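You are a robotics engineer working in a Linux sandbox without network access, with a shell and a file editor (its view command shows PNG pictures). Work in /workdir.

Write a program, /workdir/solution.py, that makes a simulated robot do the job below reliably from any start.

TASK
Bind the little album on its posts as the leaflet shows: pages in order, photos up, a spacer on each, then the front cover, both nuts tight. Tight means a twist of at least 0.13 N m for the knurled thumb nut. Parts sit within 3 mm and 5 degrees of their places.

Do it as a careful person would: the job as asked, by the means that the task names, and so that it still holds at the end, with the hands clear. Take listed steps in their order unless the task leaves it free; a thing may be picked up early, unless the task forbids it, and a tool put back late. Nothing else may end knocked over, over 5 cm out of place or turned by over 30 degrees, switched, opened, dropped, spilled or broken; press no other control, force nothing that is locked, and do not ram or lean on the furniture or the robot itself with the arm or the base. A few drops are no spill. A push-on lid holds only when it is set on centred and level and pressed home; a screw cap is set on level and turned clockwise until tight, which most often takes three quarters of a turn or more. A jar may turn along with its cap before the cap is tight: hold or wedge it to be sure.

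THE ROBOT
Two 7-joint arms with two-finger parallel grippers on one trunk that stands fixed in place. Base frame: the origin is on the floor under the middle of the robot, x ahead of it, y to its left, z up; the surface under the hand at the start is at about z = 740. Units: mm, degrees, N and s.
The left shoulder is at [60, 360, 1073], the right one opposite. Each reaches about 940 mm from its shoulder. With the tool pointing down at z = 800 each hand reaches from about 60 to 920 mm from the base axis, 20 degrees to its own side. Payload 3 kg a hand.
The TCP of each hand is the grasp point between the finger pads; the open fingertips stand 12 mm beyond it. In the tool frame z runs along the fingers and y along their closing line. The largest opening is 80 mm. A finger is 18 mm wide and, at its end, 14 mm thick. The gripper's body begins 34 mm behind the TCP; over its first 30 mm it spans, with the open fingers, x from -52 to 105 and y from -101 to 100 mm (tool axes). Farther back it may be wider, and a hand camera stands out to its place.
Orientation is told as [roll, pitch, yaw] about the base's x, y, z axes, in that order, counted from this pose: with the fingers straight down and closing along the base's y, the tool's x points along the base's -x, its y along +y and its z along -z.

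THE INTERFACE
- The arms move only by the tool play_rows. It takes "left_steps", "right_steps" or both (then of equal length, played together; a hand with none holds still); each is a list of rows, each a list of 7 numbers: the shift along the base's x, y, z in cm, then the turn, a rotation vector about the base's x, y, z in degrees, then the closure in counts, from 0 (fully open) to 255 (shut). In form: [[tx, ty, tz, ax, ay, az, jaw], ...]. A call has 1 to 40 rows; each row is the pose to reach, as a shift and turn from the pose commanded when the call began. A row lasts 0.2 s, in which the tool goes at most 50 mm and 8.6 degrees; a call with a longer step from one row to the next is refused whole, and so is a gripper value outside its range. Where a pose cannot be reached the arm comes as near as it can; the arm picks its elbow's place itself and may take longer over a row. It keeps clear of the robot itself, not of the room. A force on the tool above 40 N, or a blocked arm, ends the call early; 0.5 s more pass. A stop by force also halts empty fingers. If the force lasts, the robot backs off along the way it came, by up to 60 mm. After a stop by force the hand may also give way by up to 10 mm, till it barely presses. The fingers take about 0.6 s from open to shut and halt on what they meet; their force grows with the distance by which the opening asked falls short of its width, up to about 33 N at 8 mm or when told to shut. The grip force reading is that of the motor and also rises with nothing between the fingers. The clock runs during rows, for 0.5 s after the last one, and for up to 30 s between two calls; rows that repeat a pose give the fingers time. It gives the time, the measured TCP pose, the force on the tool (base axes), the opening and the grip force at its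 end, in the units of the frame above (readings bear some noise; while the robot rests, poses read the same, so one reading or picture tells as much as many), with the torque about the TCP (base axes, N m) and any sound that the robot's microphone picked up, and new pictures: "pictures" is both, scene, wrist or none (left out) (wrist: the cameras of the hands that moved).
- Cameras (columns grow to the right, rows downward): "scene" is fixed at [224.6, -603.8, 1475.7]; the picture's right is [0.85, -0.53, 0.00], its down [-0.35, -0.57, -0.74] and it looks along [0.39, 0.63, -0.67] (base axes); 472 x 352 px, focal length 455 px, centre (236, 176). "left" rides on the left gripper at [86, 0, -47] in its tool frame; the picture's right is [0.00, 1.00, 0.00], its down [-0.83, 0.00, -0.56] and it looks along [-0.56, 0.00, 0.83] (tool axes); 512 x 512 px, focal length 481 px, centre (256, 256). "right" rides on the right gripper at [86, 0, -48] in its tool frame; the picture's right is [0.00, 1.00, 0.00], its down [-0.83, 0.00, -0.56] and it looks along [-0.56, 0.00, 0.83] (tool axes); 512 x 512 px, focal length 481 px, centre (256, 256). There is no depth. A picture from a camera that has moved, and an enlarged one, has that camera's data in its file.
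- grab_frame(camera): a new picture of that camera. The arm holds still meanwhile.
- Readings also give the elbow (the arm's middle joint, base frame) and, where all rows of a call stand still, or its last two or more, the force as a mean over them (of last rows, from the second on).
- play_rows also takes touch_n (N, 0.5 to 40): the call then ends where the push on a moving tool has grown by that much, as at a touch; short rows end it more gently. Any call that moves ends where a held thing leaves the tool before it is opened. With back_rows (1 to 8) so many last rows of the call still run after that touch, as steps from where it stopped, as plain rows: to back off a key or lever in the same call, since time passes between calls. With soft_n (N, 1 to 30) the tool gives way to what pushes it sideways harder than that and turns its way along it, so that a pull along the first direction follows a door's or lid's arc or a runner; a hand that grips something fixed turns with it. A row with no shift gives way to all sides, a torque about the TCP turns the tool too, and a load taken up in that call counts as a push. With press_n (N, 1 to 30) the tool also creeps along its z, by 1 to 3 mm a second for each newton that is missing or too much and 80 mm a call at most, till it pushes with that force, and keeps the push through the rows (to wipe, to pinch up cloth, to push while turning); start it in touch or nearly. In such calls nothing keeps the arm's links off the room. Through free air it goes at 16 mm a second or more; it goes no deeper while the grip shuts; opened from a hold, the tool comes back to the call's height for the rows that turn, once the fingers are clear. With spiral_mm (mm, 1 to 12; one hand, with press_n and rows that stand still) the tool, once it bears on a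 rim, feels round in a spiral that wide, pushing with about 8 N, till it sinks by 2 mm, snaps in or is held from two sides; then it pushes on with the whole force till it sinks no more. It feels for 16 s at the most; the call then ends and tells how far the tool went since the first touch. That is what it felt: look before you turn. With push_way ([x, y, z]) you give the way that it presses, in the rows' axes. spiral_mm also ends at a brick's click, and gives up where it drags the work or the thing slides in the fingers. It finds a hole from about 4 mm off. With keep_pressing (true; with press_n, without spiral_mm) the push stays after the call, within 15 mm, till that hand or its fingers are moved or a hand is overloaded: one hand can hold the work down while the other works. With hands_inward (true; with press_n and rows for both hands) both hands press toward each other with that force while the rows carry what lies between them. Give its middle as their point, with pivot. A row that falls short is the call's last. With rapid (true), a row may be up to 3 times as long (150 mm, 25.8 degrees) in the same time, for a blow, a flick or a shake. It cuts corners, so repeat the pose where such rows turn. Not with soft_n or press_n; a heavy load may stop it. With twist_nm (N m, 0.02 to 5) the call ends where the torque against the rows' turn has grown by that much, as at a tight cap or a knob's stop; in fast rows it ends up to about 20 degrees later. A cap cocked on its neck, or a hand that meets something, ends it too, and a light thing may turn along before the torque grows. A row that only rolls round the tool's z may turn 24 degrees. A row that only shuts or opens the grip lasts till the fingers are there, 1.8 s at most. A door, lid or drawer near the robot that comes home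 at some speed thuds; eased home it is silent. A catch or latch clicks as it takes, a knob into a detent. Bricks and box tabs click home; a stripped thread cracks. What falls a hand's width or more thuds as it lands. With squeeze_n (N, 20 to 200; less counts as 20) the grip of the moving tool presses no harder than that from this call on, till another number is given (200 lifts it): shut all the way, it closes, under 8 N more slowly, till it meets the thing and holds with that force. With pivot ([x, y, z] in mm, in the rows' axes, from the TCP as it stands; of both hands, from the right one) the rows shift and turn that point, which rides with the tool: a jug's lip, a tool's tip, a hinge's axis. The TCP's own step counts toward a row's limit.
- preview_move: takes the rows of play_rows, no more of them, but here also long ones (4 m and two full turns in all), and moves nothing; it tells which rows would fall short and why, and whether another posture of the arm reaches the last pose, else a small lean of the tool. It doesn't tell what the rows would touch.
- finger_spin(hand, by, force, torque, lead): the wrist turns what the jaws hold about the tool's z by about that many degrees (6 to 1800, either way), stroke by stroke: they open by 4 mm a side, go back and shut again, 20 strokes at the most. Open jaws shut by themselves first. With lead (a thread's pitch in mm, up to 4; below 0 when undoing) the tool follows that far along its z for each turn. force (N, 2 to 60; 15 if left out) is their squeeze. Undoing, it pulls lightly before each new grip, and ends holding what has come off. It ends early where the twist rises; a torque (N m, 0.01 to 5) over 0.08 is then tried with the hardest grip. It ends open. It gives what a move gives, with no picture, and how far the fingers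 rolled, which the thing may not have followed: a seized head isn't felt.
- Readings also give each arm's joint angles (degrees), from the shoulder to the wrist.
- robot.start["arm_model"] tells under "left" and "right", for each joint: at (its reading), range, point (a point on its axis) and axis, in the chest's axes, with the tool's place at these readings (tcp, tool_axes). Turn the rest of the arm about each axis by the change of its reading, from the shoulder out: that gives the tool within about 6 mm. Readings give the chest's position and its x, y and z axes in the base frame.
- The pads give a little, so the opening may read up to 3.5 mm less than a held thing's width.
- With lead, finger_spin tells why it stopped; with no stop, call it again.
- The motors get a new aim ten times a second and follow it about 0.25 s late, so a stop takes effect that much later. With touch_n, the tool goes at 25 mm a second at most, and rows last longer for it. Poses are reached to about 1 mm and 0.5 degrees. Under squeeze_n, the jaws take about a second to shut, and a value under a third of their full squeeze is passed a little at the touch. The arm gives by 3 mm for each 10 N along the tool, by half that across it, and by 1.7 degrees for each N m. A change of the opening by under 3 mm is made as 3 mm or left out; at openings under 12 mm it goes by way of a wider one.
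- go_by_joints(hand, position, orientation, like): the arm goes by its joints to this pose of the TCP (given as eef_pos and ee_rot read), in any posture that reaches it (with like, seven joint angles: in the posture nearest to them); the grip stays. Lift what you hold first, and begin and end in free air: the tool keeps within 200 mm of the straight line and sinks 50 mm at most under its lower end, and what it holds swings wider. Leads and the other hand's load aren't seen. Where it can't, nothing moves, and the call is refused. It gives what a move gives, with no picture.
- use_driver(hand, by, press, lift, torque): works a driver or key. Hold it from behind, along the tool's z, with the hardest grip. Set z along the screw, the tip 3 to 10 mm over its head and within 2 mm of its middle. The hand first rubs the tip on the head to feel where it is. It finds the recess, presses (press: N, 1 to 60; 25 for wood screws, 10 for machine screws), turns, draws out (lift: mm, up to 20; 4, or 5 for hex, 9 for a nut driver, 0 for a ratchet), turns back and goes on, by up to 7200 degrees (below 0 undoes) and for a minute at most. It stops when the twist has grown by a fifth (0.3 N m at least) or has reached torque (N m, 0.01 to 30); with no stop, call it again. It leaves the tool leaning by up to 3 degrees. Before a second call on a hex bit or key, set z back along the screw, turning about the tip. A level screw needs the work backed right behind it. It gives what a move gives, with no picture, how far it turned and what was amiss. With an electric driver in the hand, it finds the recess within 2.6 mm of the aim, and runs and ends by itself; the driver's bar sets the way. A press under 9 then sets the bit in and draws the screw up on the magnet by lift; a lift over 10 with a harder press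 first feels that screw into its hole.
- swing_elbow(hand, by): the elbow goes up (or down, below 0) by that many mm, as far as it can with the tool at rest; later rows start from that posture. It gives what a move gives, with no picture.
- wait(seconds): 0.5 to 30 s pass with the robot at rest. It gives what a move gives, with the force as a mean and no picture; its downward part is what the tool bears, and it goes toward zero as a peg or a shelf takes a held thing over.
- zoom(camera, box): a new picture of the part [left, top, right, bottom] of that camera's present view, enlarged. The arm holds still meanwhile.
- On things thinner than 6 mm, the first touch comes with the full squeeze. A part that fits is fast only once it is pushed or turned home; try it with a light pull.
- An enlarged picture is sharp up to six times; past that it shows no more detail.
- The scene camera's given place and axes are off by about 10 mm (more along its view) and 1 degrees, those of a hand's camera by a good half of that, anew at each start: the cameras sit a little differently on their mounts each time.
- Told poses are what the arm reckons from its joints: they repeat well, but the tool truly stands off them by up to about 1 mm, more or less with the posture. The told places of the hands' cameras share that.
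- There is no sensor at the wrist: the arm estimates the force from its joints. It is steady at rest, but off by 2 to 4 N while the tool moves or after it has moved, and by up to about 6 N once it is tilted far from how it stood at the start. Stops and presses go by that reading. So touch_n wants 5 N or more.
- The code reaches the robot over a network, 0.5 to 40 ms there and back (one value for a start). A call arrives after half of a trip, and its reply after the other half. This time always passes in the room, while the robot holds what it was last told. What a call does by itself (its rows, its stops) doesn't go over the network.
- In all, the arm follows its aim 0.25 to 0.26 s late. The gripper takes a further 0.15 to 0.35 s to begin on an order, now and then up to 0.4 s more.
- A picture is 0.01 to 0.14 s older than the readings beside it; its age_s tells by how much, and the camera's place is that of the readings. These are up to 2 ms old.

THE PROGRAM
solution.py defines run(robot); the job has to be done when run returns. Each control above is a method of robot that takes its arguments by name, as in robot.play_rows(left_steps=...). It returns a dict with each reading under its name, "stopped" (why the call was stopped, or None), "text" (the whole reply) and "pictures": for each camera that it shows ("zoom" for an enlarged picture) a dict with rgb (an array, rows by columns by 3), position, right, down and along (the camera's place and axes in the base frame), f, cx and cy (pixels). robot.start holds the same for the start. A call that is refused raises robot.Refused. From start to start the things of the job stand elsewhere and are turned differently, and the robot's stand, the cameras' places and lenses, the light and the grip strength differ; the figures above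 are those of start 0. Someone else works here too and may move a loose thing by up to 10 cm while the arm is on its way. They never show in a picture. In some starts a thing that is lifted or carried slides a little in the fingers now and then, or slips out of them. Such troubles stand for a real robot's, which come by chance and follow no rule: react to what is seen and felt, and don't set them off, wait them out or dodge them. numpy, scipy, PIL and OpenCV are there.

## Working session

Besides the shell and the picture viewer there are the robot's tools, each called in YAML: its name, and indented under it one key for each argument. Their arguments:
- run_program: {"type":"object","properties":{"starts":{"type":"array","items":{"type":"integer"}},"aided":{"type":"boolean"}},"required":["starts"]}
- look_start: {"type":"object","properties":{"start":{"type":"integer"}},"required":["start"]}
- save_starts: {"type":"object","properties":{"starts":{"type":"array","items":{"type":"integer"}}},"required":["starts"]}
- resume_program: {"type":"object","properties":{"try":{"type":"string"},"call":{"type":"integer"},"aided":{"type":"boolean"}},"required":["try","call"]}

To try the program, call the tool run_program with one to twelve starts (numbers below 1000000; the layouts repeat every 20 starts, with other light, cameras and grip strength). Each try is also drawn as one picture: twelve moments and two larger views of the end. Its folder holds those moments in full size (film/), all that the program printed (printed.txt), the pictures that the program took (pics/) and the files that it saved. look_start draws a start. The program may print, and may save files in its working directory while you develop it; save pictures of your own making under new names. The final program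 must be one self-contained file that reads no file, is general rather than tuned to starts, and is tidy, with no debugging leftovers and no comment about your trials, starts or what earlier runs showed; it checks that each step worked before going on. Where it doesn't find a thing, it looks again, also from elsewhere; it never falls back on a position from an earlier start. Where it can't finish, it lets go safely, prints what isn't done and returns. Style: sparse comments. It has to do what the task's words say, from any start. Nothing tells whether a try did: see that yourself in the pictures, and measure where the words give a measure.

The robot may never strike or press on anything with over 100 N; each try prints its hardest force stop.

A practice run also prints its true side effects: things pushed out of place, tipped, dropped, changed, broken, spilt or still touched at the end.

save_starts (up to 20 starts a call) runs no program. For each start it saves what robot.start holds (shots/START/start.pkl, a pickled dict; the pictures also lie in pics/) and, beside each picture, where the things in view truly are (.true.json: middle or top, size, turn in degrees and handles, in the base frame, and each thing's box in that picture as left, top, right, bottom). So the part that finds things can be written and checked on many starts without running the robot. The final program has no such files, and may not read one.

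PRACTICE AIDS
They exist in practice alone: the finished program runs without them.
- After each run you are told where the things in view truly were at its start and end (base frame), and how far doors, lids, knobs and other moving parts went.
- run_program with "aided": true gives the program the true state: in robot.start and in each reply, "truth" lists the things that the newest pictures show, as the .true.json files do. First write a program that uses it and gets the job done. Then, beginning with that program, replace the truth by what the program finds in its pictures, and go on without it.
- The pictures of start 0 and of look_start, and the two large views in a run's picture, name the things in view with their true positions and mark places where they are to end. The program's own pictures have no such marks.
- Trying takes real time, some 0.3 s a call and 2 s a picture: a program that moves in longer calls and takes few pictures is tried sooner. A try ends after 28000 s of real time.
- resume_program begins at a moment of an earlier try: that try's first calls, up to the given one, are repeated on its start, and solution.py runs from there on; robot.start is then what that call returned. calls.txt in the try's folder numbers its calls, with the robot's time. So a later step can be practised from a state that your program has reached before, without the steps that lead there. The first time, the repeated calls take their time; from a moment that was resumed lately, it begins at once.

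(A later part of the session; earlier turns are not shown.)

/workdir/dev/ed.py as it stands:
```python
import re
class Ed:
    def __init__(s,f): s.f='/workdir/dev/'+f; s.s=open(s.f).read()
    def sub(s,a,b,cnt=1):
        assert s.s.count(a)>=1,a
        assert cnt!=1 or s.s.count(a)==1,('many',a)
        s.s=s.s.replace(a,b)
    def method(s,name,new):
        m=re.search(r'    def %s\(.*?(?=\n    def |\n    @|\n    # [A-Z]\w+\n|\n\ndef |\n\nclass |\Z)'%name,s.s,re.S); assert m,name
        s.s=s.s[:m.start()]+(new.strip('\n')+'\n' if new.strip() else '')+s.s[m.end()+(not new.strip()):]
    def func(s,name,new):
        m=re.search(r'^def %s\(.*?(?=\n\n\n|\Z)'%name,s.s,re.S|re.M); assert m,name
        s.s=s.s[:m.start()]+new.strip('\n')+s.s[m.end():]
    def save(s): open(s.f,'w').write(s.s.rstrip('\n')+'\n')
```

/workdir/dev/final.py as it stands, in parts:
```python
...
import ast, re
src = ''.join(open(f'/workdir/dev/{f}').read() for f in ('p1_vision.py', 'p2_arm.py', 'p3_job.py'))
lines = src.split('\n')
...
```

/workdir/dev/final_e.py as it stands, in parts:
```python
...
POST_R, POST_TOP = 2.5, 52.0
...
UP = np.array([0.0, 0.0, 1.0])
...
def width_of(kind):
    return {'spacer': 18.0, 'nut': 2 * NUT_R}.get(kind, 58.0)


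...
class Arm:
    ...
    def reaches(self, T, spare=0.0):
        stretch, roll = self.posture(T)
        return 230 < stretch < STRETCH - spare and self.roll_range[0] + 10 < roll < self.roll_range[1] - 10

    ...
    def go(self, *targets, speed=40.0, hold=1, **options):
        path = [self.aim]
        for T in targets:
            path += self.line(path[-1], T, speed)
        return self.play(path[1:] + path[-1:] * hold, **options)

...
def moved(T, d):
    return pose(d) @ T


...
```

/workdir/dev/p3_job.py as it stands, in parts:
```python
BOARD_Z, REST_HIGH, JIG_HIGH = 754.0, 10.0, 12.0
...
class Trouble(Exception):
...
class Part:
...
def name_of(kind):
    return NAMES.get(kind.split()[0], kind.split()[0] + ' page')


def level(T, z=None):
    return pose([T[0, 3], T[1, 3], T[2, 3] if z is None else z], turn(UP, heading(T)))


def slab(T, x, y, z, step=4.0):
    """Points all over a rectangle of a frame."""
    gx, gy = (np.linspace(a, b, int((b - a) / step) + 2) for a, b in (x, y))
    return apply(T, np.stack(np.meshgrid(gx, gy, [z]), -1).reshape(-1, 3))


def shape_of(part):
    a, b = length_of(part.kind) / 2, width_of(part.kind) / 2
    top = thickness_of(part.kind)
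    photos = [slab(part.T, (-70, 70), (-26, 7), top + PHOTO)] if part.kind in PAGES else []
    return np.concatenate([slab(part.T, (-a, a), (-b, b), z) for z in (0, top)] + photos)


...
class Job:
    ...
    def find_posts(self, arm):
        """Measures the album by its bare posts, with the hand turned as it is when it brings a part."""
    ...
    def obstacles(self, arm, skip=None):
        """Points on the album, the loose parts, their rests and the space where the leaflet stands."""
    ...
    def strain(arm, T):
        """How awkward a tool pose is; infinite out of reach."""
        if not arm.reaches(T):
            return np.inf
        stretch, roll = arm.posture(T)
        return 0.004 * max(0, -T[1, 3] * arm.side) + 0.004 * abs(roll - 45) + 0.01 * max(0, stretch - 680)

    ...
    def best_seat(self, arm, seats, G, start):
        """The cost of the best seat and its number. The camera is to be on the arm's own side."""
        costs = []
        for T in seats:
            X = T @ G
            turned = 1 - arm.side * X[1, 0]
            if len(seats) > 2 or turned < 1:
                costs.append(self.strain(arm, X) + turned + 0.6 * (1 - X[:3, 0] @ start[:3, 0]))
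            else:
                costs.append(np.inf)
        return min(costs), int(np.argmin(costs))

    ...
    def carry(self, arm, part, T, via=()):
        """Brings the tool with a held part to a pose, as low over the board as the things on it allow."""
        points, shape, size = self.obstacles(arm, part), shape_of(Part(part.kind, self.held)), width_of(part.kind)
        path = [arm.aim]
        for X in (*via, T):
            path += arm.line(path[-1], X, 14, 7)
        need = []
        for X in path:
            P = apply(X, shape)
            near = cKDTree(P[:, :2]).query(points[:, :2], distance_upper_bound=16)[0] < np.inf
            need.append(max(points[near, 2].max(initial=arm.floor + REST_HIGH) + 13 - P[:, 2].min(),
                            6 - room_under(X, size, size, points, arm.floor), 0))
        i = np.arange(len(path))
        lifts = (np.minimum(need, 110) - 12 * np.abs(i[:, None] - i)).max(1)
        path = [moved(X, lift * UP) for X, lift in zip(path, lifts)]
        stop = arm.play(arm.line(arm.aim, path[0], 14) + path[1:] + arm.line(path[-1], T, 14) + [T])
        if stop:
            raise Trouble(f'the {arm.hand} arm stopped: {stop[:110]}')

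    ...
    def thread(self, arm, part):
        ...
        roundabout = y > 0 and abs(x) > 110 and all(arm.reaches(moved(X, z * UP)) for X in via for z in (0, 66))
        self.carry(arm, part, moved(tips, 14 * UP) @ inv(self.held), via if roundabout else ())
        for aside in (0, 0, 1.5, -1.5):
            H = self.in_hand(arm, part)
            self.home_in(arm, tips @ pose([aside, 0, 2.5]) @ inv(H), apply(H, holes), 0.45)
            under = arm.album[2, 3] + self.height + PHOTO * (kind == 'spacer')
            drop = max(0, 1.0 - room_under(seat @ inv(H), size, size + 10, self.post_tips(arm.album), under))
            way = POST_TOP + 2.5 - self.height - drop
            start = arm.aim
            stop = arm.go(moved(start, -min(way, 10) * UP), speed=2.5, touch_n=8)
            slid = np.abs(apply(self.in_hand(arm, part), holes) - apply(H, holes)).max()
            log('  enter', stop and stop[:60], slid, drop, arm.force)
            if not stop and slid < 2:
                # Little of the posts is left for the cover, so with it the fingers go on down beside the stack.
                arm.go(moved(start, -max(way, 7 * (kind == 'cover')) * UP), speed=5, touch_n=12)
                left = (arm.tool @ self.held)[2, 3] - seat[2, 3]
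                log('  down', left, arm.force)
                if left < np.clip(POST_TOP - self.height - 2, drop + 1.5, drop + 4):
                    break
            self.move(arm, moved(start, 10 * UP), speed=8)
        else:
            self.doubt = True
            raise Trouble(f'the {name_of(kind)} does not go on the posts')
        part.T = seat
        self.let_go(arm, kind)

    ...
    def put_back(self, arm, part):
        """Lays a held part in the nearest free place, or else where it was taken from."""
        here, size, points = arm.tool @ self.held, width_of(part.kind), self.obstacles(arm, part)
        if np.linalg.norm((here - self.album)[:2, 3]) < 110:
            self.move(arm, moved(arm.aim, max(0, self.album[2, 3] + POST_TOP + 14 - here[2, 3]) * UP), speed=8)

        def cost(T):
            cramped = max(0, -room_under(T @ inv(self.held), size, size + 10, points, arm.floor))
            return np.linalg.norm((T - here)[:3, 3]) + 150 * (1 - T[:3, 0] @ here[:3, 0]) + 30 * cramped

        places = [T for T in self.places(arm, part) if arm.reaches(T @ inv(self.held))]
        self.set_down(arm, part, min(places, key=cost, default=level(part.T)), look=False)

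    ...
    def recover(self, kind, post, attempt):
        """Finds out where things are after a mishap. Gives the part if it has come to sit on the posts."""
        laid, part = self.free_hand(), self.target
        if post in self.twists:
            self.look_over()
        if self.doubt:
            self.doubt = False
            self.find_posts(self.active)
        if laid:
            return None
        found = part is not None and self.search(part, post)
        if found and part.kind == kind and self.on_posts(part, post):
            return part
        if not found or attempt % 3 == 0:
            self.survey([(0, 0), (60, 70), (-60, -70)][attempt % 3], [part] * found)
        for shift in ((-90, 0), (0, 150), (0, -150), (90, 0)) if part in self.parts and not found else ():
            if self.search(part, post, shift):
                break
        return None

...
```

```bash
cd /workdir; cp dev/p3_job.py dev/p3_v11.py; grep -n "doubt" dev/p3_job.py; python3 - <<'EOF'
import sys
sys.path.insert(0,'dev')
from ed import Ed
e=Ed('p3_job.py')
e.sub("""                costs.append(self.strain(arm, X) + turned + 0.6 * (1 - X[:3, 0] @ start[:3, 0]))
""","""                strain = min(self.strain(arm, X), 40 if arm.reaches(X, -7) else 60)
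                costs.append(strain + turned + 0.6 * (1 - X[:3, 0] @ start[:3, 0]))
""")
e.sub("""        points, shape, size = self.obstacles(arm, part), shape_of(Part(part.kind, self.held)), width_of(part.kind)
        path = [arm.aim]
""","""        shape, size = shape_of(Part(part.kind, self.held)), width_of(part.kind)
        # A brush against a post can tip the album out of its jig, so the posts get a wide berth.
        points = np.r_[self.obstacles(arm, part), slab(level(self.album, arm.floor + JIG_HIGH), (-66, 66), (4, 36), POST_TOP)]
        path = [arm.aim]
""")
e.sub("""        lifts = (np.minimum(need, 110) - 12 * np.abs(i[:, None] - i)).max(1)
""","""        lifts = (np.minimum(need, 110) - 12 * np.maximum(np.abs(i[:, None] - i) - 1, 0)).max(1)
""")
e.sub("POST_TOP + 14 - here[2, 3]","POST_TOP + 35 - here[2, 3]")
e.sub("""            start = arm.aim
            stop = arm.go(moved(start, -min(way, 10) * UP), speed=2.5, touch_n=8)
""","""            start, self.doubt = arm.aim, True
            stop = arm.go(moved(start, -min(way, 10) * UP), speed=2.5, touch_n=8)
""")
e.sub("""            self.doubt = True
            raise Trouble(f'the {name_of(kind)} does not go on the posts')
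        part.T = seat
""","""            raise Trouble(f'the {name_of(kind)} does not go on the posts')
        part.T, self.doubt = seat, False
""")
e.sub("""            self.doubt = False
            self.find_posts(self.active)
""","""            # Long bare posts are plain to see, so nothing is put on them until they are found.
            self.doubt = self.height < POST_TOP / 2
            self.find_posts(self.active)
            self.doubt = False
""")
e.save()
EOF
python3 dev/final.py; diff dev/final_e.py solution.py; python3 dev/carrypath.py solution.py; python3 dev/coverplan.py solution.py 2>/dev/null | sed -n 6,8p
```

```text
120:        self.stack, self.twists, self.futile, self.doubt = ['back'], {}, [], False
700:            self.doubt = True
762:            self.doubt = True
1084:        if self.doubt:
1085:            self.doubt = False
1890 lines; over 125 columns: [1360]
1142c1142,1143
<                 costs.append(self.strain(arm, X) + turned + 0.6 * (1 - X[:3, 0] @ start[:3, 0]))
---
>                 strain = min(self.strain(arm, X), 40 if arm.reaches(X, -7) else 60)
>                 costs.append(strain + turned + 0.6 * (1 - X[:3, 0] @ start[:3, 0]))
1357c1358,1360
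<         points, shape, size = self.obstacles(arm, part), shape_of(Part(part.kind, self.held)), width_of(part.kind)
---
>         shape, size = shape_of(Part(part.kind, self.held)), width_of(part.kind)
>         # A brush against a post can tip the album out of its jig, so the posts get a wide berth.
>         points = np.r_[self.obstacles(arm, part), slab(level(self.album, arm.floor + JIG_HIGH), (-66, 66), (4, 36), POST_TOP)]
1368c1371
<         lifts = (np.minimum(need, 110) - 12 * np.abs(i[:, None] - i)).max(1)
---
>         lifts = (np.minimum(need, 110) - 12 * np.maximum(np.abs(i[:, None] - i) - 1, 0)).max(1)
1409c1412
<             start = arm.aim
---
>             start, self.doubt = arm.aim, True
1420d1422
<             self.doubt = True
1422c1424
<         part.T = seat
---
>         part.T, self.doubt = seat, False
1681c1683
<             self.move(arm, moved(arm.aim, max(0, self.album[2, 3] + POST_TOP + 14 - here[2, 3]) * UP), speed=8)
---
>             self.move(arm, moved(arm.aim, max(0, self.album[2, 3] + POST_TOP + 35 - here[2, 3]) * UP), speed=8)
1787c1789,1790
<             self.doubt = False
---
>             # Long bare posts are plain to see, so nothing is put on them until they are found.
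>             self.doubt = self.height < POST_TOP / 2
1788a1792
>             self.doubt = False
21 [ 775. -179.  835.] stretch 641 finger, knuckle, body, part [84. 90. 86. 23.]
22 [ 775. -166.  835.] stretch 643 finger, knuckle, body, part [71. 78. 77. 22.]
23 [ 775. -152.  835.] stretch 645 finger, knuckle, body, part [58. 65. 71. 22.]
24 [ 775. -139.  835.] stretch 648 finger, knuckle, body, part [45. 54. 66. 22.]
25 [ 775. -126.  835.] stretch 651 finger, knuckle, body, part [32. 43. 61. 22.]
26 [ 775. -112.  835.] stretch 654 finger, knuckle, body, part [20. 33. 57. 22.]
27 [775. -99. 835.] stretch 658 finger, knuckle, body, part [12. 29. 55. 22.]
28 [775. -86. 838.] stretch 661 finger, knuckle, body, part [11. 29. 55. 24.]
29 [775. -72. 842.] stretch 665 finger, knuckle, body, part [10. 26. 52. 27.]
30 [775. -59. 842.] stretch 669 finger, knuckle, body, part [11. 25. 48. 27.]
31 [775. -46. 842.] stretch 673 finger, knuckle, body, part [20. 27. 45. 26.]
39 [802. -38. 850.] stretch 700 finger, knuckle, body, part [29. 34. 47. 21.]
40 [804. -38. 844.] stretch 703 finger, knuckle, body, part [28. 31. 43. 16.]
41 [805. -38. 840.] stretch 703 finger, knuckle, body, part [26. 28. 39. 12.]
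42 [805. -38. 836.] stretch 704 finger, knuckle, body, part [26. 27. 39. 11.]
6 right -17 18 rows 44 worst 9.6
6 right -17 12 rows 43 worst 7.8
6 right 0 18 rows 44 worst 9.5
0 right 0 0 rows 40 worst 6.7
0 left 0 0 rows 40 worst 6.7
5 left 0 12 rows 43 worst 7.8
3 right 0 0 rows 40 worst 6.7
3 right 0 0 rows 31 worst 11.5
5 [735. -70.] spacer r under 8.0 tilt 0 cant 0.0 in 4.5 | spacer l under 7.8 tilt 12 cant 0.0 in 2.8 | cover r under 8.0 tilt 0 cant 0.0 in 4.5
6 [785. -20.] spacer r under 7.8 tilt 12 cant 0.0 in 2.8 | spacer l under 3.8 tilt 13 cant 5.0 in 4.3 | cover r under 6.0 tilt 6 cant -2.5 in 3.5
7 [785. -70.] spacer r under 8.0 tilt 0 cant 0.0 in 4.5 | spacer relay r under 8.0 tilt 0 cant 0.0 in 4.5 | cover r under 6.0 tilt 2 cant -2.5 in 4.4
```

```bash
cd /workdir && awk 'length>125 {print FILENAME": "FNR": "length}' solution.py && grep -n "slab(level(self.album" dev/p3_job.py && wc -l solution.py
```

```text
solution.py: 1360: 126
638:        points = np.r_[self.obstacles(arm, part), slab(level(self.album, arm.floor + JIG_HIGH), (-66, 66), (4, 36), POST_TOP)]
1889 solution.py
```

```bash
cd /workdir && sed -n 615,690p dev/p3_job.py
```

```text
            if not taker.go(grip, speed=8, hold=2, touch_n=10):
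                taker.set_jaw(0, 5)
            log('  handover', taker.width, taker.force, giver.force, untwist(inv(grip) @ taker.tool), taker.reply['stopped'])
            if taker.holds(kind):
                self.active, self.held, part.kind, part.T = taker, inv(taker.tool) @ face, kind, level(part.T @ over)
                break
            taker.set_jaw(80)
        idle = giver if self.active is taker else taker
        idle.set_jaw(80)
        self.move(idle, idle.aim @ pose(-80 * UP), speed=15)
        self.park(idle)
        self.move(self.active, pose([480, 60 * self.active.side, giver.floor + 230], attitude(0)))
        self.in_hand(self.active, part)

    def let_go(self, arm, kind):
        arm.set_jaw(width_of(kind) + 10)
        self.held = None
        self.move(arm, moved(arm.aim, 15 * UP), moved(arm.aim, 75 * UP), speed=25)

    def carry(self, arm, part, T, via=()):
        """Brings the tool with a held part to a pose, as low over the board as the things on it allow."""
        shape, size = shape_of(Part(part.kind, self.held)), width_of(part.kind)
        # A brush against a post can tip the album out of its jig, so the posts get a wide berth.
        points = np.r_[self.obstacles(arm, part), slab(level(self.album, arm.floor + JIG_HIGH), (-66, 66), (4, 36), POST_TOP)]
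        path = [arm.aim]
        for X in (*via, T):
            path += arm.line(path[-1], X, 14, 7)
        need = []
        for X in path:
            P = apply(X, shape)
            near = cKDTree(P[:, :2]).query(points[:, :2], distance_upper_bound=16)[0] < np.inf
            need.append(max(points[near, 2].max(initial=arm.floor + REST_HIGH) + 13 - P[:, 2].min(),
                            6 - room_under(X, size, size, points, arm.floor), 0))
        i = np.arange(len(path))
        lifts = (np.minimum(need, 110) - 12 * np.maximum(np.abs(i[:, None] - i) - 1, 0)).max(1)
        path = [moved(X, lift * UP) for X, lift in zip(path, lifts)]
        stop = arm.play(arm.line(arm.aim, path[0], 14) + path[1:] + arm.line(path[-1], T, 14) + [T])
        if stop:
            raise Trouble(f'the {arm.hand} arm stopped: {stop[:110]}')

    def set_down(self, arm, part, T, look=True):
        def resting():
            X = arm.tool @ self.held
            if tilt(self.held) > 30:
                return inv(arm.tool) @ level(X, shape_of(Part(part.kind, X))[:, 2].min())
            return inv(arm.tool) @ upright(X, part.kind) if abs(self.held[2, 1]) > 0.11 else self.held

        self.carry(arm, part, moved(T, 15 * UP) @ inv(resting()))
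        if look:
            self.in_hand(arm, part)
        end = moved(T, 0.5 * UP) @ inv(resting())
        room = room_under(end, width_of(part.kind), width_of(part.kind) + 10, self.obstacles(arm, part), arm.floor)
        arm.go(moved(end, np.clip(0.5 - room, 0, 15) * UP), speed=4, touch_n=6)
        part.T = T
        self.let_go(arm, part.kind)

    def thread(self, arm, part):
        """Lowers a held page, spacer or cover over both posts and lets it go just above the stack."""
        kind, size = part.kind, width_of(part.kind)
        seats = self.seats(arm, kind)
        seat = seats[self.best_seat(arm, seats, inv(self.held), arm.aim)[1]]
        tips = moved(seat, (POST_TOP - self.height) * UP)
        holes = [(x, hole_y(kind), 0) for x in (-HOLE_X, HOLE_X)]
        # The way keeps off the narrow strip behind the album, from which a fallen part is hard to get back.
        x, y, _ = apply(inv(arm.album), (arm.aim @ self.held)[:3, 3])
        via = [pose(apply(arm.album, [k, (hole_y(kind) - hole_y('back')) / 2, 0]), seat[:3, :3]) @ inv(self.held)
               for k in (np.copysign(min(abs(x) - 100, 160), x), 0)]
        roundabout = y > 0 and abs(x) > 110 and all(arm.reaches(moved(X, z * UP)) for X in via for z in (0, 66))
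        self.carry(arm, part, moved(tips, 14 * UP) @ inv(self.held), via if roundabout else ())
        for aside in (0, 0, 1.5, -1.5):
            H = self.in_hand(arm, part)
            self.home_in(arm, tips @ pose([aside, 0, 2.5]) @ inv(H), apply(H, holes), 0.45)
            under = arm.album[2, 3] + self.height + PHOTO * (kind == 'spacer')
            drop = max(0, 1.0 - room_under(seat @ inv(H), size, size + 10, self.post_tips(arm.album), under))
            way = POST_TOP + 2.5 - self.height - drop
            start, self.doubt = arm.aim, True
```

```bash
cd /workdir && python3 - <<'E'
import sys
sys.path.insert(0,'dev')
from ed import Ed
e=Ed('p3_job.py')
e.sub("""        points = np.r_[self.obstacles(arm, part), slab(level(self.album, arm.floor + JIG_HIGH), (-66, 66), (4, 36), POST_TOP)]
""","""        berth = slab(level(self.album, arm.floor + JIG_HIGH), (-66, 66), (4, 36), POST_TOP)
        points = np.r_[self.obstacles(arm, part), berth]
""")
e.save()
E
python3 dev/final.py && awk 'length>125 {print FILENAME": "FNR": "length}' solution.py; python3 -m pyflakes solution.py 2>&1 | head; python3 -c "import ast;ast.parse(open('solution.py').read())" && cp solution.py dev/final_f.py && cp dev/p3_job.py dev/p3_v12.py && diff dev/final_e.py dev/final_f.py
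```

```text
1891 lines; over 125 columns: []
python3.13: No module named pyflakes
1142c1142,1143
<                 costs.append(self.strain(arm, X) + turned + 0.6 * (1 - X[:3, 0] @ start[:3, 0]))
---
>                 strain = min(self.strain(arm, X), 40 if arm.reaches(X, -7) else 60)
>                 costs.append(strain + turned + 0.6 * (1 - X[:3, 0] @ start[:3, 0]))
1357c1358,1361
<         points, shape, size = self.obstacles(arm, part), shape_of(Part(part.kind, self.held)), width_of(part.kind)
---
>         shape, size = shape_of(Part(part.kind, self.held)), width_of(part.kind)
>         # A brush against a post can tip the album out of its jig, so the posts get a wide berth.
>         berth = slab(level(self.album, arm.floor + JIG_HIGH), (-66, 66), (4, 36), POST_TOP)
>         points = np.r_[self.obstacles(arm, part), berth]
1368c1372
<         lifts = (np.minimum(need, 110) - 12 * np.abs(i[:, None] - i)).max(1)
---
>         lifts = (np.minimum(need, 110) - 12 * np.maximum(np.abs(i[:, None] - i) - 1, 0)).max(1)
1409c1413
<             start = arm.aim
---
>             start, self.doubt = arm.aim, True
1420d1423
<             self.doubt = True
1422c1425
<         part.T = seat
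---
>         part.T, self.doubt = seat, False
1681c1684
<             self.move(arm, moved(arm.aim, max(0, self.album[2, 3] + POST_TOP + 14 - here[2, 3]) * UP), speed=8)
---
>             self.move(arm, moved(arm.aim, max(0, self.album[2, 3] + POST_TOP + 35 - here[2, 3]) * UP), speed=8)
1787c1790,1791
<             self.doubt = False
---
>             # Long bare posts are plain to see, so nothing is put on them until they are found.
>             self.doubt = self.height < POST_TOP / 2
1788a1793
>             self.doubt = False
```

run_program:
  starts: [226,246,108,109,110,111,112,113,114,115,116,117]
  aided: false

```text
start 226: the program ran to its end; ended at 1159 s after 680 calls; force stops 0; side effects: none; picture: runs/047_start226/film.png
truly, at the start (base frame, mm): red album page middle [745.0, -230.0, 767.0], turned -90.0 degrees; spacer strip middle [805.0, 305.0, 766.0], turned 0.0 degrees; yellow album page middle [635.0, 190.0, 767.0], turned -90.0 degrees; spacer strip middle [805.0, 360.0, 766.0], turned 0.0 degrees; green album page middle [855.0, 190.0, 767.0], turned -90.0 degrees; spacer strip middle [805.0, -345.0, 766.0], turned 0.0 degrees; teal album page middle [635.0, -230.0, 767.0], turned -90.0 degrees; spacer strip middle [805.0, -400.0, 766.0], turned 0.0 degrees; pink album page middle [745.0, 190.0, 767.0], turned -90.0 degrees; spacer strip middle [615.0, -20.0, 766.0], turned -90.0 degrees; front cover middle [855.0, -230.0, 766.0], turned -90.0 degrees; knurled thumb nut middle [680.0, 15.0, 759.0], turned -90.0 degrees; knurled thumb nut middle [680.0, -55.0, 759.0], turned -90.0 degrees; back cover middle [785.0, -20.0, 792.0], turned -90.0 degrees; grey project board middle [745.0, -20.0, 755.0], turned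 -90.0 degrees
truly, at the end (base frame, mm): red album page middle [785.0, -20.0, 773.0], turned -90.0 degrees; yellow album page middle [785.0, -20.0, 780.0], turned -91.0 degrees; green album page middle [785.0, -21.0, 787.0], turned -91.0 degrees; teal album page middle [785.0, -20.0, 794.0], turned -91.0 degrees; pink album page middle [786.0, -21.0, 801.0], turned -90.0 degrees; front cover middle [785.0, -20.0, 806.0], turned -91.0 degrees; knurled thumb nut middle [805.0, 30.0, 814.0], turned 156.0 degrees; knurled thumb nut middle [805.0, -70.0, 814.0], turned -109.0 degrees; back cover middle [785.0, -20.0, 792.0], turned -90.0 degrees; grey project board middle [745.0, -20.0, 755.0], turned -90.0 degrees
Trying again: the spacer slid in the fingers.
The album is bound; the nuts hold against 0.26 and 0.23 N m.

start 246: the program ran to its end; ended at 1159 s after 679 calls; force stops 0; side effects: none; picture: runs/047_start246/film.png
truly, at the start (base frame, mm): red album page middle [745.0, -230.0, 767.0], turned -90.0 degrees; spacer strip middle [805.0, 305.0, 766.0], turned 0.0 degrees; yellow album page middle [635.0, 190.0, 767.0], turned -90.0 degrees; spacer strip middle [805.0, 360.0, 766.0], turned 0.0 degrees; green album page middle [855.0, 190.0, 767.0], turned -90.0 degrees; spacer strip middle [805.0, -345.0, 766.0], turned 0.0 degrees; teal album page middle [635.0, -230.0, 767.0], turned -90.0 degrees; spacer strip middle [805.0, -400.0, 766.0], turned 0.0 degrees; pink album page middle [745.0, 190.0, 767.0], turned -90.0 degrees; spacer strip middle [615.0, -20.0, 766.0], turned -90.0 degrees; front cover middle [855.0, -230.0, 766.0], turned -90.0 degrees; knurled thumb nut middle [680.0, 15.0, 759.0], turned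 -90.0 degrees; knurled thumb nut middle [680.0, -55.0, 759.0], turned -90.0 degrees; grey project board middle [745.0, -20.0, 755.0], turned -90.0 degrees; back cover middle [785.0, -20.0, 792.0], turned -90.0 degrees
truly, at the end (base frame, mm): red album page middle [785.0, -20.0, 773.0], turned -90.0 degrees; yellow album page middle [785.0, -20.0, 780.0], turned -90.0 degrees; green album page middle [785.0, -20.0, 787.0], turned -90.0 degrees; teal album page middle [785.0, -20.0, 794.0], turned -90.0 degrees; pink album page middle [785.0, -20.0, 801.0], turned -90.0 degrees; front cover middle [785.0, -20.0, 806.0], turned -90.0 degrees; knurled thumb nut middle [805.0, 30.0, 814.0], turned 119.0 degrees; knurled thumb nut middle [805.0, -70.0, 814.0], turned 168.0 degrees; back cover middle [785.0, -20.0, 792.0], turned -90.0 degrees; grey project board middle [745.0, -20.0, 755.0], turned -90.0 degrees
The album is bound; the nuts hold against 0.36 and 0.38 N m.

start 108: the program ran to its end; ended at 1057 s after 634 calls; force stops 0; side effects: none; picture: runs/047_start108/film.png
truly, at the start (base frame, mm): red album page middle [695.0, -280.0, 767.0], turned -90.0 degrees; spacer strip middle [755.0, 255.0, 766.0], turned 0.0 degrees; yellow album page middle [585.0, 140.0, 767.0], turned -90.0 degrees; spacer strip middle [755.0, 310.0, 766.0], turned 0.0 degrees; green album page middle [805.0, 140.0, 767.0], turned -90.0 degrees; spacer strip middle [755.0, -395.0, 766.0], turned 0.0 degrees; teal album page middle [585.0, -280.0, 767.0], turned -90.0 degrees; spacer strip middle [755.0, -450.0, 766.0], turned 0.0 degrees; pink album page middle [695.0, 140.0, 767.0], turned -90.0 degrees; spacer strip middle [565.0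, -70.0, 766.0], turned -90.0 degrees; front cover middle [805.0, -280.0, 766.0], turned -90.0 degrees; knurled thumb nut middle [617.0, -29.0, 759.0], turned -117.0 degrees; back cover middle [735.0, -70.0, 792.0], turned -90.0 degrees; grey project board middle [695.0, -70.0, 755.0], turned -90.0 degrees
truly, at the end (base frame, mm): red album page middle [735.0, -69.0, 773.0], turned -90.0 degrees; yellow album page middle [734.0, -69.0, 780.0], turned -90.0 degrees; spacer strip middle [754.0, -70.0, 803.0], turned -90.0 degrees; green album page middle [734.0, -69.0, 787.0], turned -90.0 degrees; teal album page middle [735.0, -70.0, 794.0], turned -90.0 degrees; spacer strip middle [755.0, -69.0, 789.0], turned 90.0 degrees; pink album page middle [735.0, -70.0, 801.0], turned -90.0 degrees; front cover middle [735.0, -70.0, 806.0], turned -90.0 degrees; knurled thumb nut middle [755.0, -20.0, 814.0], turned 165.0 degrees; knurled thumb nut middle [755.0, -120.0, 814.0], turned -167.0 degrees; back cover middle [735.0, -69.0, 792.0], turned -90.0 degrees; grey project board middle [695.0, -70.0, 755.0], turned -90.0 degrees
Trying again: the right arm stopped: stopped in row 6 (right hand): the held thing left the tool; the commanded pose is now the measured one.
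The album is bound; the nuts hold against 0.27 and 0.29 N m.

start 109: the program ran to its end; ended at 910 s after 559 calls; force stops 0; side effects: none; picture: runs/047_start109/film.png
truly, at the start (base frame, mm): red album page middle [545.0, -330.0, 767.0], turned -90.0 degrees; spacer strip middle [605.0, 205.0, 766.0], turned 0.0 degrees; yellow album page middle [435.0, 90.0, 767.0], turned -90.0 degrees; spacer strip middle [605.0, 260.0, 766.0], turned 0.0 degrees; green album page middle [655.0, 90.0, 767.0], turned -90.0 degrees; spacer strip middle [605.0, -445.0, 766.0], turned 0.0 degrees; teal album page middle [435.0, -330.0, 767.0], turned -90.0 degrees; spacer strip middle [605.0, -500.0, 766.0], turned 0.0 degrees; pink album page middle [545.0, 90.0, 767.0], turned -90.0 degrees; spacer strip middle [415.0, -120.0, 766.0], turned -90.0 degrees; front cover middle [655.0, -330.0, 766.0], turned -90.0 degrees; back cover middle [585.0, -120.0, 792.0], turned -90.0 degrees; grey project board middle [545.0, -120.0, 755.0], turned -90.0 degrees; red twine middle [662.0, 362.0, 745.0]; album leaflet middle [866.0, -128.0, 873.0], turned -86.0 degrees
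truly, at the end (base frame, mm): red album page middle [585.0, -119.0, 773.0], turned -90.0 degrees; yellow album page middle [585.0, -119.0, 780.0], turned -90.0 degrees; spacer strip middle [605.0, -120.0, 802.0], turned -90.0 degrees; green album page middle [585.0, -119.0, 787.0], turned -90.0 degrees; teal album page middle [585.0, -120.0, 794.0], turned -90.0 degrees; pink album page middle [585.0, -119.0, 801.0], turned -90.0 degrees; front cover middle [585.0, -119.0, 806.0], turned -90.0 degrees; knurled thumb nut middle [605.0, -70.0, 814.0], turned 165.0 degrees; knurled thumb nut middle [605.0, -170.0, 814.0], turned -168.0 degrees; back cover middle [585.0, -120.0, 792.0], turned -90.0 degrees; grey project board middle [545.0, -120.0, 755.0], turned -90.0 degrees
The album is bound; the nuts hold against 0.40 and 0.40 N m.

start 110: the program ran to its end; ended at 1062 s after 624 calls; force stops 0; side effects: none; picture: runs/047_start110/film.png
truly, at the start (base frame, mm): red album page middle [645.0, -330.0, 767.0], turned -90.0 degrees; spacer strip middle [705.0, 205.0, 766.0], turned 0.0 degrees; yellow album page middle [535.0, 90.0, 767.0], turned -90.0 degrees; spacer strip middle [705.0, 260.0, 766.0], turned 0.0 degrees; green album page middle [755.0, 90.0, 767.0], turned -90.0 degrees; spacer strip middle [705.0, -445.0, 766.0], turned 0.0 degrees; teal album page middle [535.0, -330.0, 767.0], turned -90.0 degrees; spacer strip middle [705.0, -500.0, 766.0], turned 0.0 degrees; pink album page middle [645.0, 90.0, 767.0], turned -90.0 degrees; spacer strip middle [515.0, -120.0, 766.0], turned -90.0 degrees; front cover middle [755.0, -330.0, 766.0], turned -90.0 degrees; knurled thumb nut middle [598.0, -91.0, 759.0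], turned 132.0 degrees; knurled thumb nut middle [580.0, -155.0, 759.0], turned -90.0 degrees; grey project board middle [645.0, -120.0, 755.0], turned -90.0 degrees; back cover middle [685.0, -120.0, 792.0], turned -90.0 degrees
truly, at the end (base frame, mm): red album page middle [685.0, -121.0, 773.0], turned -90.0 degrees; spacer strip middle [704.0, -120.0, 796.0], turned -90.0 degrees; yellow album page middle [685.0, -121.0, 780.0], turned -91.0 degrees; spacer strip middle [705.0, -121.0, 803.0], turned -90.0 degrees; green album page middle [685.0, -120.0, 787.0], turned -91.0 degrees; spacer strip middle [704.0, -120.0, 782.0], turned 90.0 degrees; teal album page middle [685.0, -121.0, 794.0], turned -90.0 degrees; spacer strip middle [705.0, -120.0, 789.0], turned 89.0 degrees; pink album page middle [685.0, -121.0, 801.0], turned -90.0 degrees; spacer strip middle [705.0, -121.0, 775.0], turned -90.0 degrees; front cover middle [685.0, -121.0, 806.0], turned -90.0 degrees; knurled thumb nut middle [705.0, -170.0, 814.0], turned 81.0 degrees; knurled thumb nut middle [705.0, -70.0, 814.0], turned 177.0 degrees; back cover middle [685.0, -120.0, 792.0], turned -90.0 degrees; grey project board middle [645.0, -120.0, 755.0], turned -90.0 degrees
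The album is bound; the nuts hold against 0.30 and 0.38 N m.

start 111: the program ran to its end; ended at 906 s after 554 calls; force stops 0; side effects: none; picture: runs/047_start111/film.png
truly, at the start (base frame, mm): red album page middle [695.0, -230.0, 767.0], turned -90.0 degrees; spacer strip middle [755.0, 305.0, 766.0], turned 0.0 degrees; yellow album page middle [585.0, 190.0, 767.0], turned -90.0 degrees; spacer strip middle [755.0, 360.0, 766.0], turned 0.0 degrees; green album page middle [805.0, 190.0, 767.0], turned -90.0 degrees; spacer strip middle [755.0, -345.0, 766.0], turned 0.0 degrees; teal album page middle [585.0, -230.0, 767.0], turned -90.0 degrees; spacer strip middle [755.0, -400.0, 766.0], turned 0.0 degrees; pink album page middle [695.0, 190.0, 767.0], turned -90.0 degrees; spacer strip middle [565.0, -20.0, 766.0], turned -90.0 degrees; front cover middle [805.0, -230.0, 766.0], turned -90.0 degrees; knurled thumb nut middle [630.0, -55.0, 759.0], turned -90.0 degrees; grey project board middle [695.0, -20.0, 755.0], turned -90.0 degrees; back cover middle [735.0, -20.0, 792.0], turned -90.0 degrees; red twine middle [812.0, 462.0, 745.0]
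truly, at the end (base frame, mm): red album page middle [735.0, -20.0, 773.0], turned -90.0 degrees; yellow album page middle [735.0, -20.0, 780.0], turned -91.0 degrees; green album page middle [735.0, -20.0, 787.0], turned -90.0 degrees; teal album page middle [735.0, -20.0, 794.0], turned -90.0 degrees; pink album page middle [735.0, -20.0, 801.0], turned -90.0 degrees; front cover middle [735.0, -20.0, 806.0], turned -90.0 degrees; knurled thumb nut middle [755.0, 30.0, 814.0], turned 105.0 degrees; knurled thumb nut middle [755.0, -70.0, 814.0], turned 162.0 degrees; back cover middle [735.0, -20.0, 792.0], turned -90.0 degrees; grey project board middle [695.0, -20.0, 755.0], turned -90.0 degrees
Trying again: the nut is not where it was.
The album is bound; the nuts hold against 0.31 and 0.41 N m.

start 112: the program ran to its end; ended at 882 s after 540 calls; force stops 0; side effects: none; picture: runs/047_start112/film.png
truly, at the start (base frame, mm): red album page middle [645.0, -380.0, 767.0], turned -90.0 degrees; spacer strip middle [705.0, 155.0, 766.0], turned 0.0 degrees; yellow album page middle [535.0, 40.0, 767.0], turned -90.0 degrees; spacer strip middle [705.0, 210.0, 766.0], turned 0.0 degrees; green album page middle [755.0, 40.0, 767.0], turned -90.0 degrees; spacer strip middle [705.0, -495.0, 766.0], turned 0.0 degrees; teal album page middle [535.0, -380.0, 767.0], turned -90.0 degrees; spacer strip middle [705.0, -550.0, 766.0], turned 0.0 degrees; pink album page middle [645.0, 40.0, 767.0], turned -90.0 degrees; spacer strip middle [515.0, -170.0, 766.0], turned -90.0 degrees; front cover middle [755.0, -380.0, 766.0], turned -90.0 degrees; knurled thumb nut middle [580.0, -135.0, 759.0], turned -90.0 degrees; knurled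 thumb nut middle [596.0, -194.0, 759.0], turned 65.0 degrees; grey project board middle [645.0, -170.0, 755.0], turned -90.0 degrees; back cover middle [685.0, -170.0, 792.0], turned -90.0 degrees
truly, at the end (base frame, mm): red album page middle [685.0, -169.0, 773.0], turned -91.0 degrees; yellow album page middle [686.0, -169.0, 780.0], turned -91.0 degrees; spacer strip middle [705.0, -169.0, 803.0], turned -91.0 degrees; green album page middle [685.0, -169.0, 787.0], turned -91.0 degrees; teal album page middle [685.0, -169.0, 794.0], turned -91.0 degrees; pink album page middle [685.0, -169.0, 801.0], turned -91.0 degrees; front cover middle [685.0, -169.0, 807.0], turned -90.0 degrees; knurled thumb nut middle [705.0, -120.0, 814.0], turned -106.0 degrees; knurled thumb nut middle [705.0, -220.0, 814.0], turned 51.0 degrees; back cover middle [685.0, -169.0, 792.0], turned -90.0 degrees; grey project board middle [645.0, -170.0, 755.0], turned -90.0 degrees
The album is bound; the nuts hold against 0.17 and 0.17 N m.

start 113: the program ran to its end; ended at 915 s after 552 calls; force stops 0; side effects: none; picture: runs/047_start113/film.png
truly, at the start (base frame, mm): red album page middle [595.0, -230.0, 767.0], turned -90.0 degrees; spacer strip middle [655.0, 305.0, 766.0], turned 0.0 degrees; yellow album page middle [485.0, 190.0, 767.0], turned -90.0 degrees; spacer strip middle [655.0, 360.0, 766.0], turned 0.0 degrees; green album page middle [705.0, 190.0, 767.0], turned -90.0 degrees; spacer strip middle [655.0, -345.0, 766.0], turned 0.0 degrees; teal album page middle [485.0, -230.0, 767.0], turned -90.0 degrees; spacer strip middle [655.0, -400.0, 766.0], turned 0.0 degrees; pink album page middle [595.0, 190.0, 767.0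], turned -90.0 degrees; spacer strip middle [465.0, -20.0, 766.0], turned -90.0 degrees; front cover middle [705.0, -230.0, 766.0], turned -90.0 degrees; knurled thumb nut middle [530.0, 15.0, 759.0], turned -90.0 degrees; knurled thumb nut middle [527.0, -38.0, 759.0], turned -170.0 degrees; back cover middle [635.0, -20.0, 792.0], turned -90.0 degrees; grey project board middle [595.0, -20.0, 755.0], turned -90.0 degrees
truly, at the end (base frame, mm): red album page middle [635.0, -20.0, 773.0], turned -90.0 degrees; spacer strip middle [655.0, -21.0, 796.0], turned -90.0 degrees; yellow album page middle [635.0, -21.0, 780.0], turned -90.0 degrees; spacer strip middle [655.0, -21.0, 803.0], turned -90.0 degrees; green album page middle [636.0, -21.0, 787.0], turned -90.0 degrees; spacer strip middle [655.0, -21.0, 782.0], turned 90.0 degrees; teal album page middle [635.0, -20.0, 794.0], turned -90.0 degrees; spacer strip middle [655.0, -20.0, 789.0], turned 90.0 degrees; pink album page middle [635.0, -21.0, 801.0], turned -90.0 degrees; spacer strip middle [655.0, -20.0, 775.0], turned -90.0 degrees; front cover middle [635.0, -21.0, 806.0], turned -90.0 degrees; knurled thumb nut middle [655.0, 30.0, 814.0], turned 134.0 degrees; knurled thumb nut middle [655.0, -70.0, 814.0], turned 118.0 degrees; back cover middle [635.0, -20.0, 792.0], turned -90.0 degrees; grey project board middle [595.0, -20.0, 755.0], turned -90.0 degrees; red twine middle [712.0, 462.0, 745.0]
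The album is bound; the nuts hold against 0.26 and 0.30 N m.

start 114: the program ran to its end; ended at 972 s after 598 calls; force stops 0; side effects: none; picture: runs/047_start114/film.png
truly, at the start (base frame, mm): red album page middle [695.0, -180.0, 767.0], turned -90.0 degrees; spacer strip middle [755.0, 355.0, 766.0], turned 0.0 degrees; yellow album page middle [585.0, 240.0, 767.0], turned -90.0 degrees; spacer strip middle [755.0, 410.0, 766.0], turned 0.0 degrees; green album page middle [805.0, 240.0, 767.0], turned -90.0 degrees; spacer strip middle [755.0, -295.0, 766.0], turned 0.0 degrees; teal album page middle [585.0, -180.0, 767.0], turned -90.0 degrees; spacer strip middle [755.0, -350.0, 766.0], turned 0.0 degrees; pink album page middle [695.0, 240.0, 767.0], turned -90.0 degrees; spacer strip middle [565.0, 30.0, 766.0], turned -90.0 degrees; front cover middle [805.0, -180.0, 766.0], turned -90.0 degrees; knurled thumb nut middle [630.0, 65.0, 759.0], turned -90.0 degrees; knurled thumb nut middle [644.0, -6.0, 759.0], turned 46.0 degrees; grey project board middle [695.0, 30.0, 755.0], turned -90.0 degrees; back cover middle [735.0, 30.0, 792.0], turned -90.0 degrees
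truly, at the end (base frame, mm): red album page middle [735.0, 30.0, 773.0], turned -91.0 degrees; yellow album page middle [735.0, 31.0, 780.0], turned -90.0 degrees; green album page middle [734.0, 31.0, 787.0], turned -90.0 degrees; teal album page middle [734.0, 30.0, 794.0], turned -90.0 degrees; pink album page middle [735.0, 31.0, 801.0], turned -90.0 degrees; front cover middle [735.0, 31.0, 807.0], turned -90.0 degrees; knurled thumb nut middle [755.0, 80.0, 814.0], turned 175.0 degrees; knurled thumb nut middle [755.0, -20.0, 814.0], turned 32.0 degrees; back cover middle [735.0, 30.0, 792.0], turned -90.0 degrees; grey project board middle [695.0, 30.0, 755.0], turned -90.0 degrees
The album is bound; the nuts hold against 0.21 and 0.16 N m.

start 115: the program ran to its end; ended at 1009 s after 598 calls; force stops 0; side effects: none; picture: runs/047_start115/film.png
truly, at the start (base frame, mm): red album page middle [695.0, -230.0, 767.0], turned -90.0 degrees; spacer strip middle [755.0, 305.0, 766.0], turned 0.0 degrees; yellow album page middle [585.0, 190.0, 767.0], turned -90.0 degrees; spacer strip middle [755.0, 360.0, 766.0], turned 0.0 degrees; green album page middle [805.0, 190.0, 767.0], turned -90.0 degrees; spacer strip middle [755.0, -345.0, 766.0], turned 0.0 degrees; teal album page middle [585.0, -230.0, 767.0], turned -90.0 degrees; spacer strip middle [755.0, -400.0, 766.0], turned 0.0 degrees; pink album page middle [695.0, 190.0, 767.0], turned -90.0 degrees; spacer strip middle [565.0, -20.0, 766.0], turned -90.0 degrees; front cover middle [805.0, -230.0, 766.0], turned -90.0 degrees; knurled thumb nut middle [630.0, 15.0, 759.0], turned -90.0 degrees; knurled thumb nut middle [616.0, -61.0, 759.0], turned 178.0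 degrees; back cover middle [735.0, -20.0, 792.0], turned -90.0 degrees; grey project board middle [695.0, -20.0, 755.0], turned -90.0 degrees
truly, at the end (base frame, mm): red album page middle [735.0, -20.0, 773.0], turned -90.0 degrees; yellow album page middle [735.0, -19.0, 780.0], turned -90.0 degrees; green album page middle [734.0, -19.0, 787.0], turned -90.0 degrees; teal album page middle [735.0, -19.0, 794.0], turned -90.0 degrees; pink album page middle [735.0, -20.0, 801.0], turned -90.0 degrees; front cover middle [735.0, -19.0, 806.0], turned -90.0 degrees; knurled thumb nut middle [755.0, 30.0, 814.0], turned 150.0 degrees; knurled thumb nut middle [755.0, -70.0, 814.0], turned 135.0 degrees; back cover middle [735.0, -20.0, 792.0], turned -90.0 degrees; grey project board middle [695.0, -20.0, 755.0], turned -90.0 degrees
The album is bound; the nuts hold against 0.25 and 0.28 N m.

start 116: the program ran to its end; ended at 1049 s after 626 calls; force stops 0; side effects: none; picture: runs/047_start116/film.png
truly, at the start (base frame, mm): red album page middle [545.0, -280.0, 767.0], turned -90.0 degrees; spacer strip middle [605.0, 255.0, 766.0], turned 0.0 degrees; yellow album page middle [435.0, 140.0, 767.0], turned -90.0 degrees; spacer strip middle [605.0, 310.0, 766.0], turned 0.0 degrees; green album page middle [655.0, 140.0, 767.0], turned -90.0 degrees; spacer strip middle [605.0, -395.0, 766.0], turned 0.0 degrees; teal album page middle [435.0, -280.0, 767.0], turned -90.0 degrees; spacer strip middle [605.0, -450.0, 766.0], turned 0.0 degrees; pink album page middle [545.0, 140.0, 767.0], turned -90.0 degrees; spacer strip middle [415.0, -70.0, 766.0], turned -90.0 degrees; front cover middle [655.0, -280.0, 766.0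], turned -90.0 degrees; knurled thumb nut middle [461.0, -20.0, 759.0], turned 21.0 degrees; knurled thumb nut middle [480.0, -105.0, 759.0], turned -90.0 degrees; back cover middle [585.0, -70.0, 792.0], turned -90.0 degrees; grey project board middle [545.0, -70.0, 755.0], turned -90.0 degrees
truly, at the end (base frame, mm): red album page middle [586.0, -71.0, 773.0], turned -90.0 degrees; yellow album page middle [585.0, -70.0, 780.0], turned -90.0 degrees; spacer strip middle [605.0, -71.0, 803.0], turned -90.0 degrees; green album page middle [585.0, -70.0, 787.0], turned -90.0 degrees; teal album page middle [585.0, -71.0, 794.0], turned -90.0 degrees; pink album page middle [584.0, -71.0, 801.0], turned -91.0 degrees; front cover middle [586.0, -71.0, 806.0], turned -91.0 degrees; knurled thumb nut middle [605.0, -21.0, 814.0], turned -66.0 degrees; knurled thumb nut middle [605.0, -121.0, 814.0], turned 172.0 degrees; back cover middle [585.0, -70.0, 792.0], turned -90.0 degrees; grey project board middle [545.0, -70.0, 755.0], turned -90.0 degrees
Trying again: the nut is not where it was.
The album is bound; the nuts hold against 0.34 and 0.34 N m.

start 117: the program ran to its end; ended at 1004 s after 606 calls; force stops 0; side effects: none; picture: runs/047_start117/film.png
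truly, at the start (base frame, mm): red album page middle [645.0, -230.0, 767.0], turned -90.0 degrees; spacer strip middle [705.0, 305.0, 766.0], turned 0.0 degrees; yellow album page middle [535.0, 190.0, 767.0], turned -90.0 degrees; spacer strip middle [705.0, 360.0, 766.0], turned 0.0 degrees; green album page middle [755.0, 190.0, 767.0], turned -90.0 degrees; spacer strip middle [705.0, -345.0, 766.0], turned 0.0 degrees; teal album page middle [535.0, -230.0, 767.0], turned -90.0 degrees; spacer strip middle [705.0, -400.0, 766.0], turned 0.0 degrees; pink album page middle [645.0, 190.0, 767.0], turned -90.0 degrees; spacer strip middle [515.0, -20.0, 766.0], turned -90.0 degrees; front cover middle [755.0, -230.0, 766.0], turned -90.0 degrees; knurled thumb nut middle [580.0, 15.0, 759.0], turned -90.0 degrees; knurled thumb nut middle [580.0, -55.0, 759.0], turned -90.0 degrees; red twine middle [762.0, 462.0, 745.0]; back cover middle [685.0, -20.0, 792.0], turned -90.0 degrees; grey project board middle [645.0, -20.0, 755.0], turned -90.0 degrees
truly, at the end (base frame, mm): red album page middle [684.0, -19.0, 773.0], turned -90.0 degrees; spacer strip middle [705.0, -19.0, 796.0], turned -90.0 degrees; yellow album page middle [685.0, -19.0, 780.0], turned -90.0 degrees; spacer strip middle [704.0, -19.0, 803.0], turned -90.0 degrees; green album page middle [684.0, -19.0, 787.0], turned -90.0 degrees; spacer strip middle [705.0, -19.0, 782.0], turned 90.0 degrees; teal album page middle [686.0, -19.0, 794.0], turned -90.0 degrees; spacer strip middle [705.0, -20.0, 789.0], turned 90.0 degrees; pink album page middle [684.0, -19.0, 801.0], turned -90.0 degrees; spacer strip middle [705.0, -20.0, 775.0], turned -90.0 degrees; front cover middle [685.0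, -19.0, 807.0], turned -90.0 degrees; knurled thumb nut middle [705.0, 30.0, 814.0], turned 162.0 degrees; knurled thumb nut middle [705.0, -70.0, 814.0], turned -140.0 degrees; back cover middle [685.0, -20.0, 792.0], turned -90.0 degrees; grey project board middle [645.0, -20.0, 755.0], turned -90.0 degrees
The album is bound; the nuts hold against 0.20 and 0.21 N m.
```

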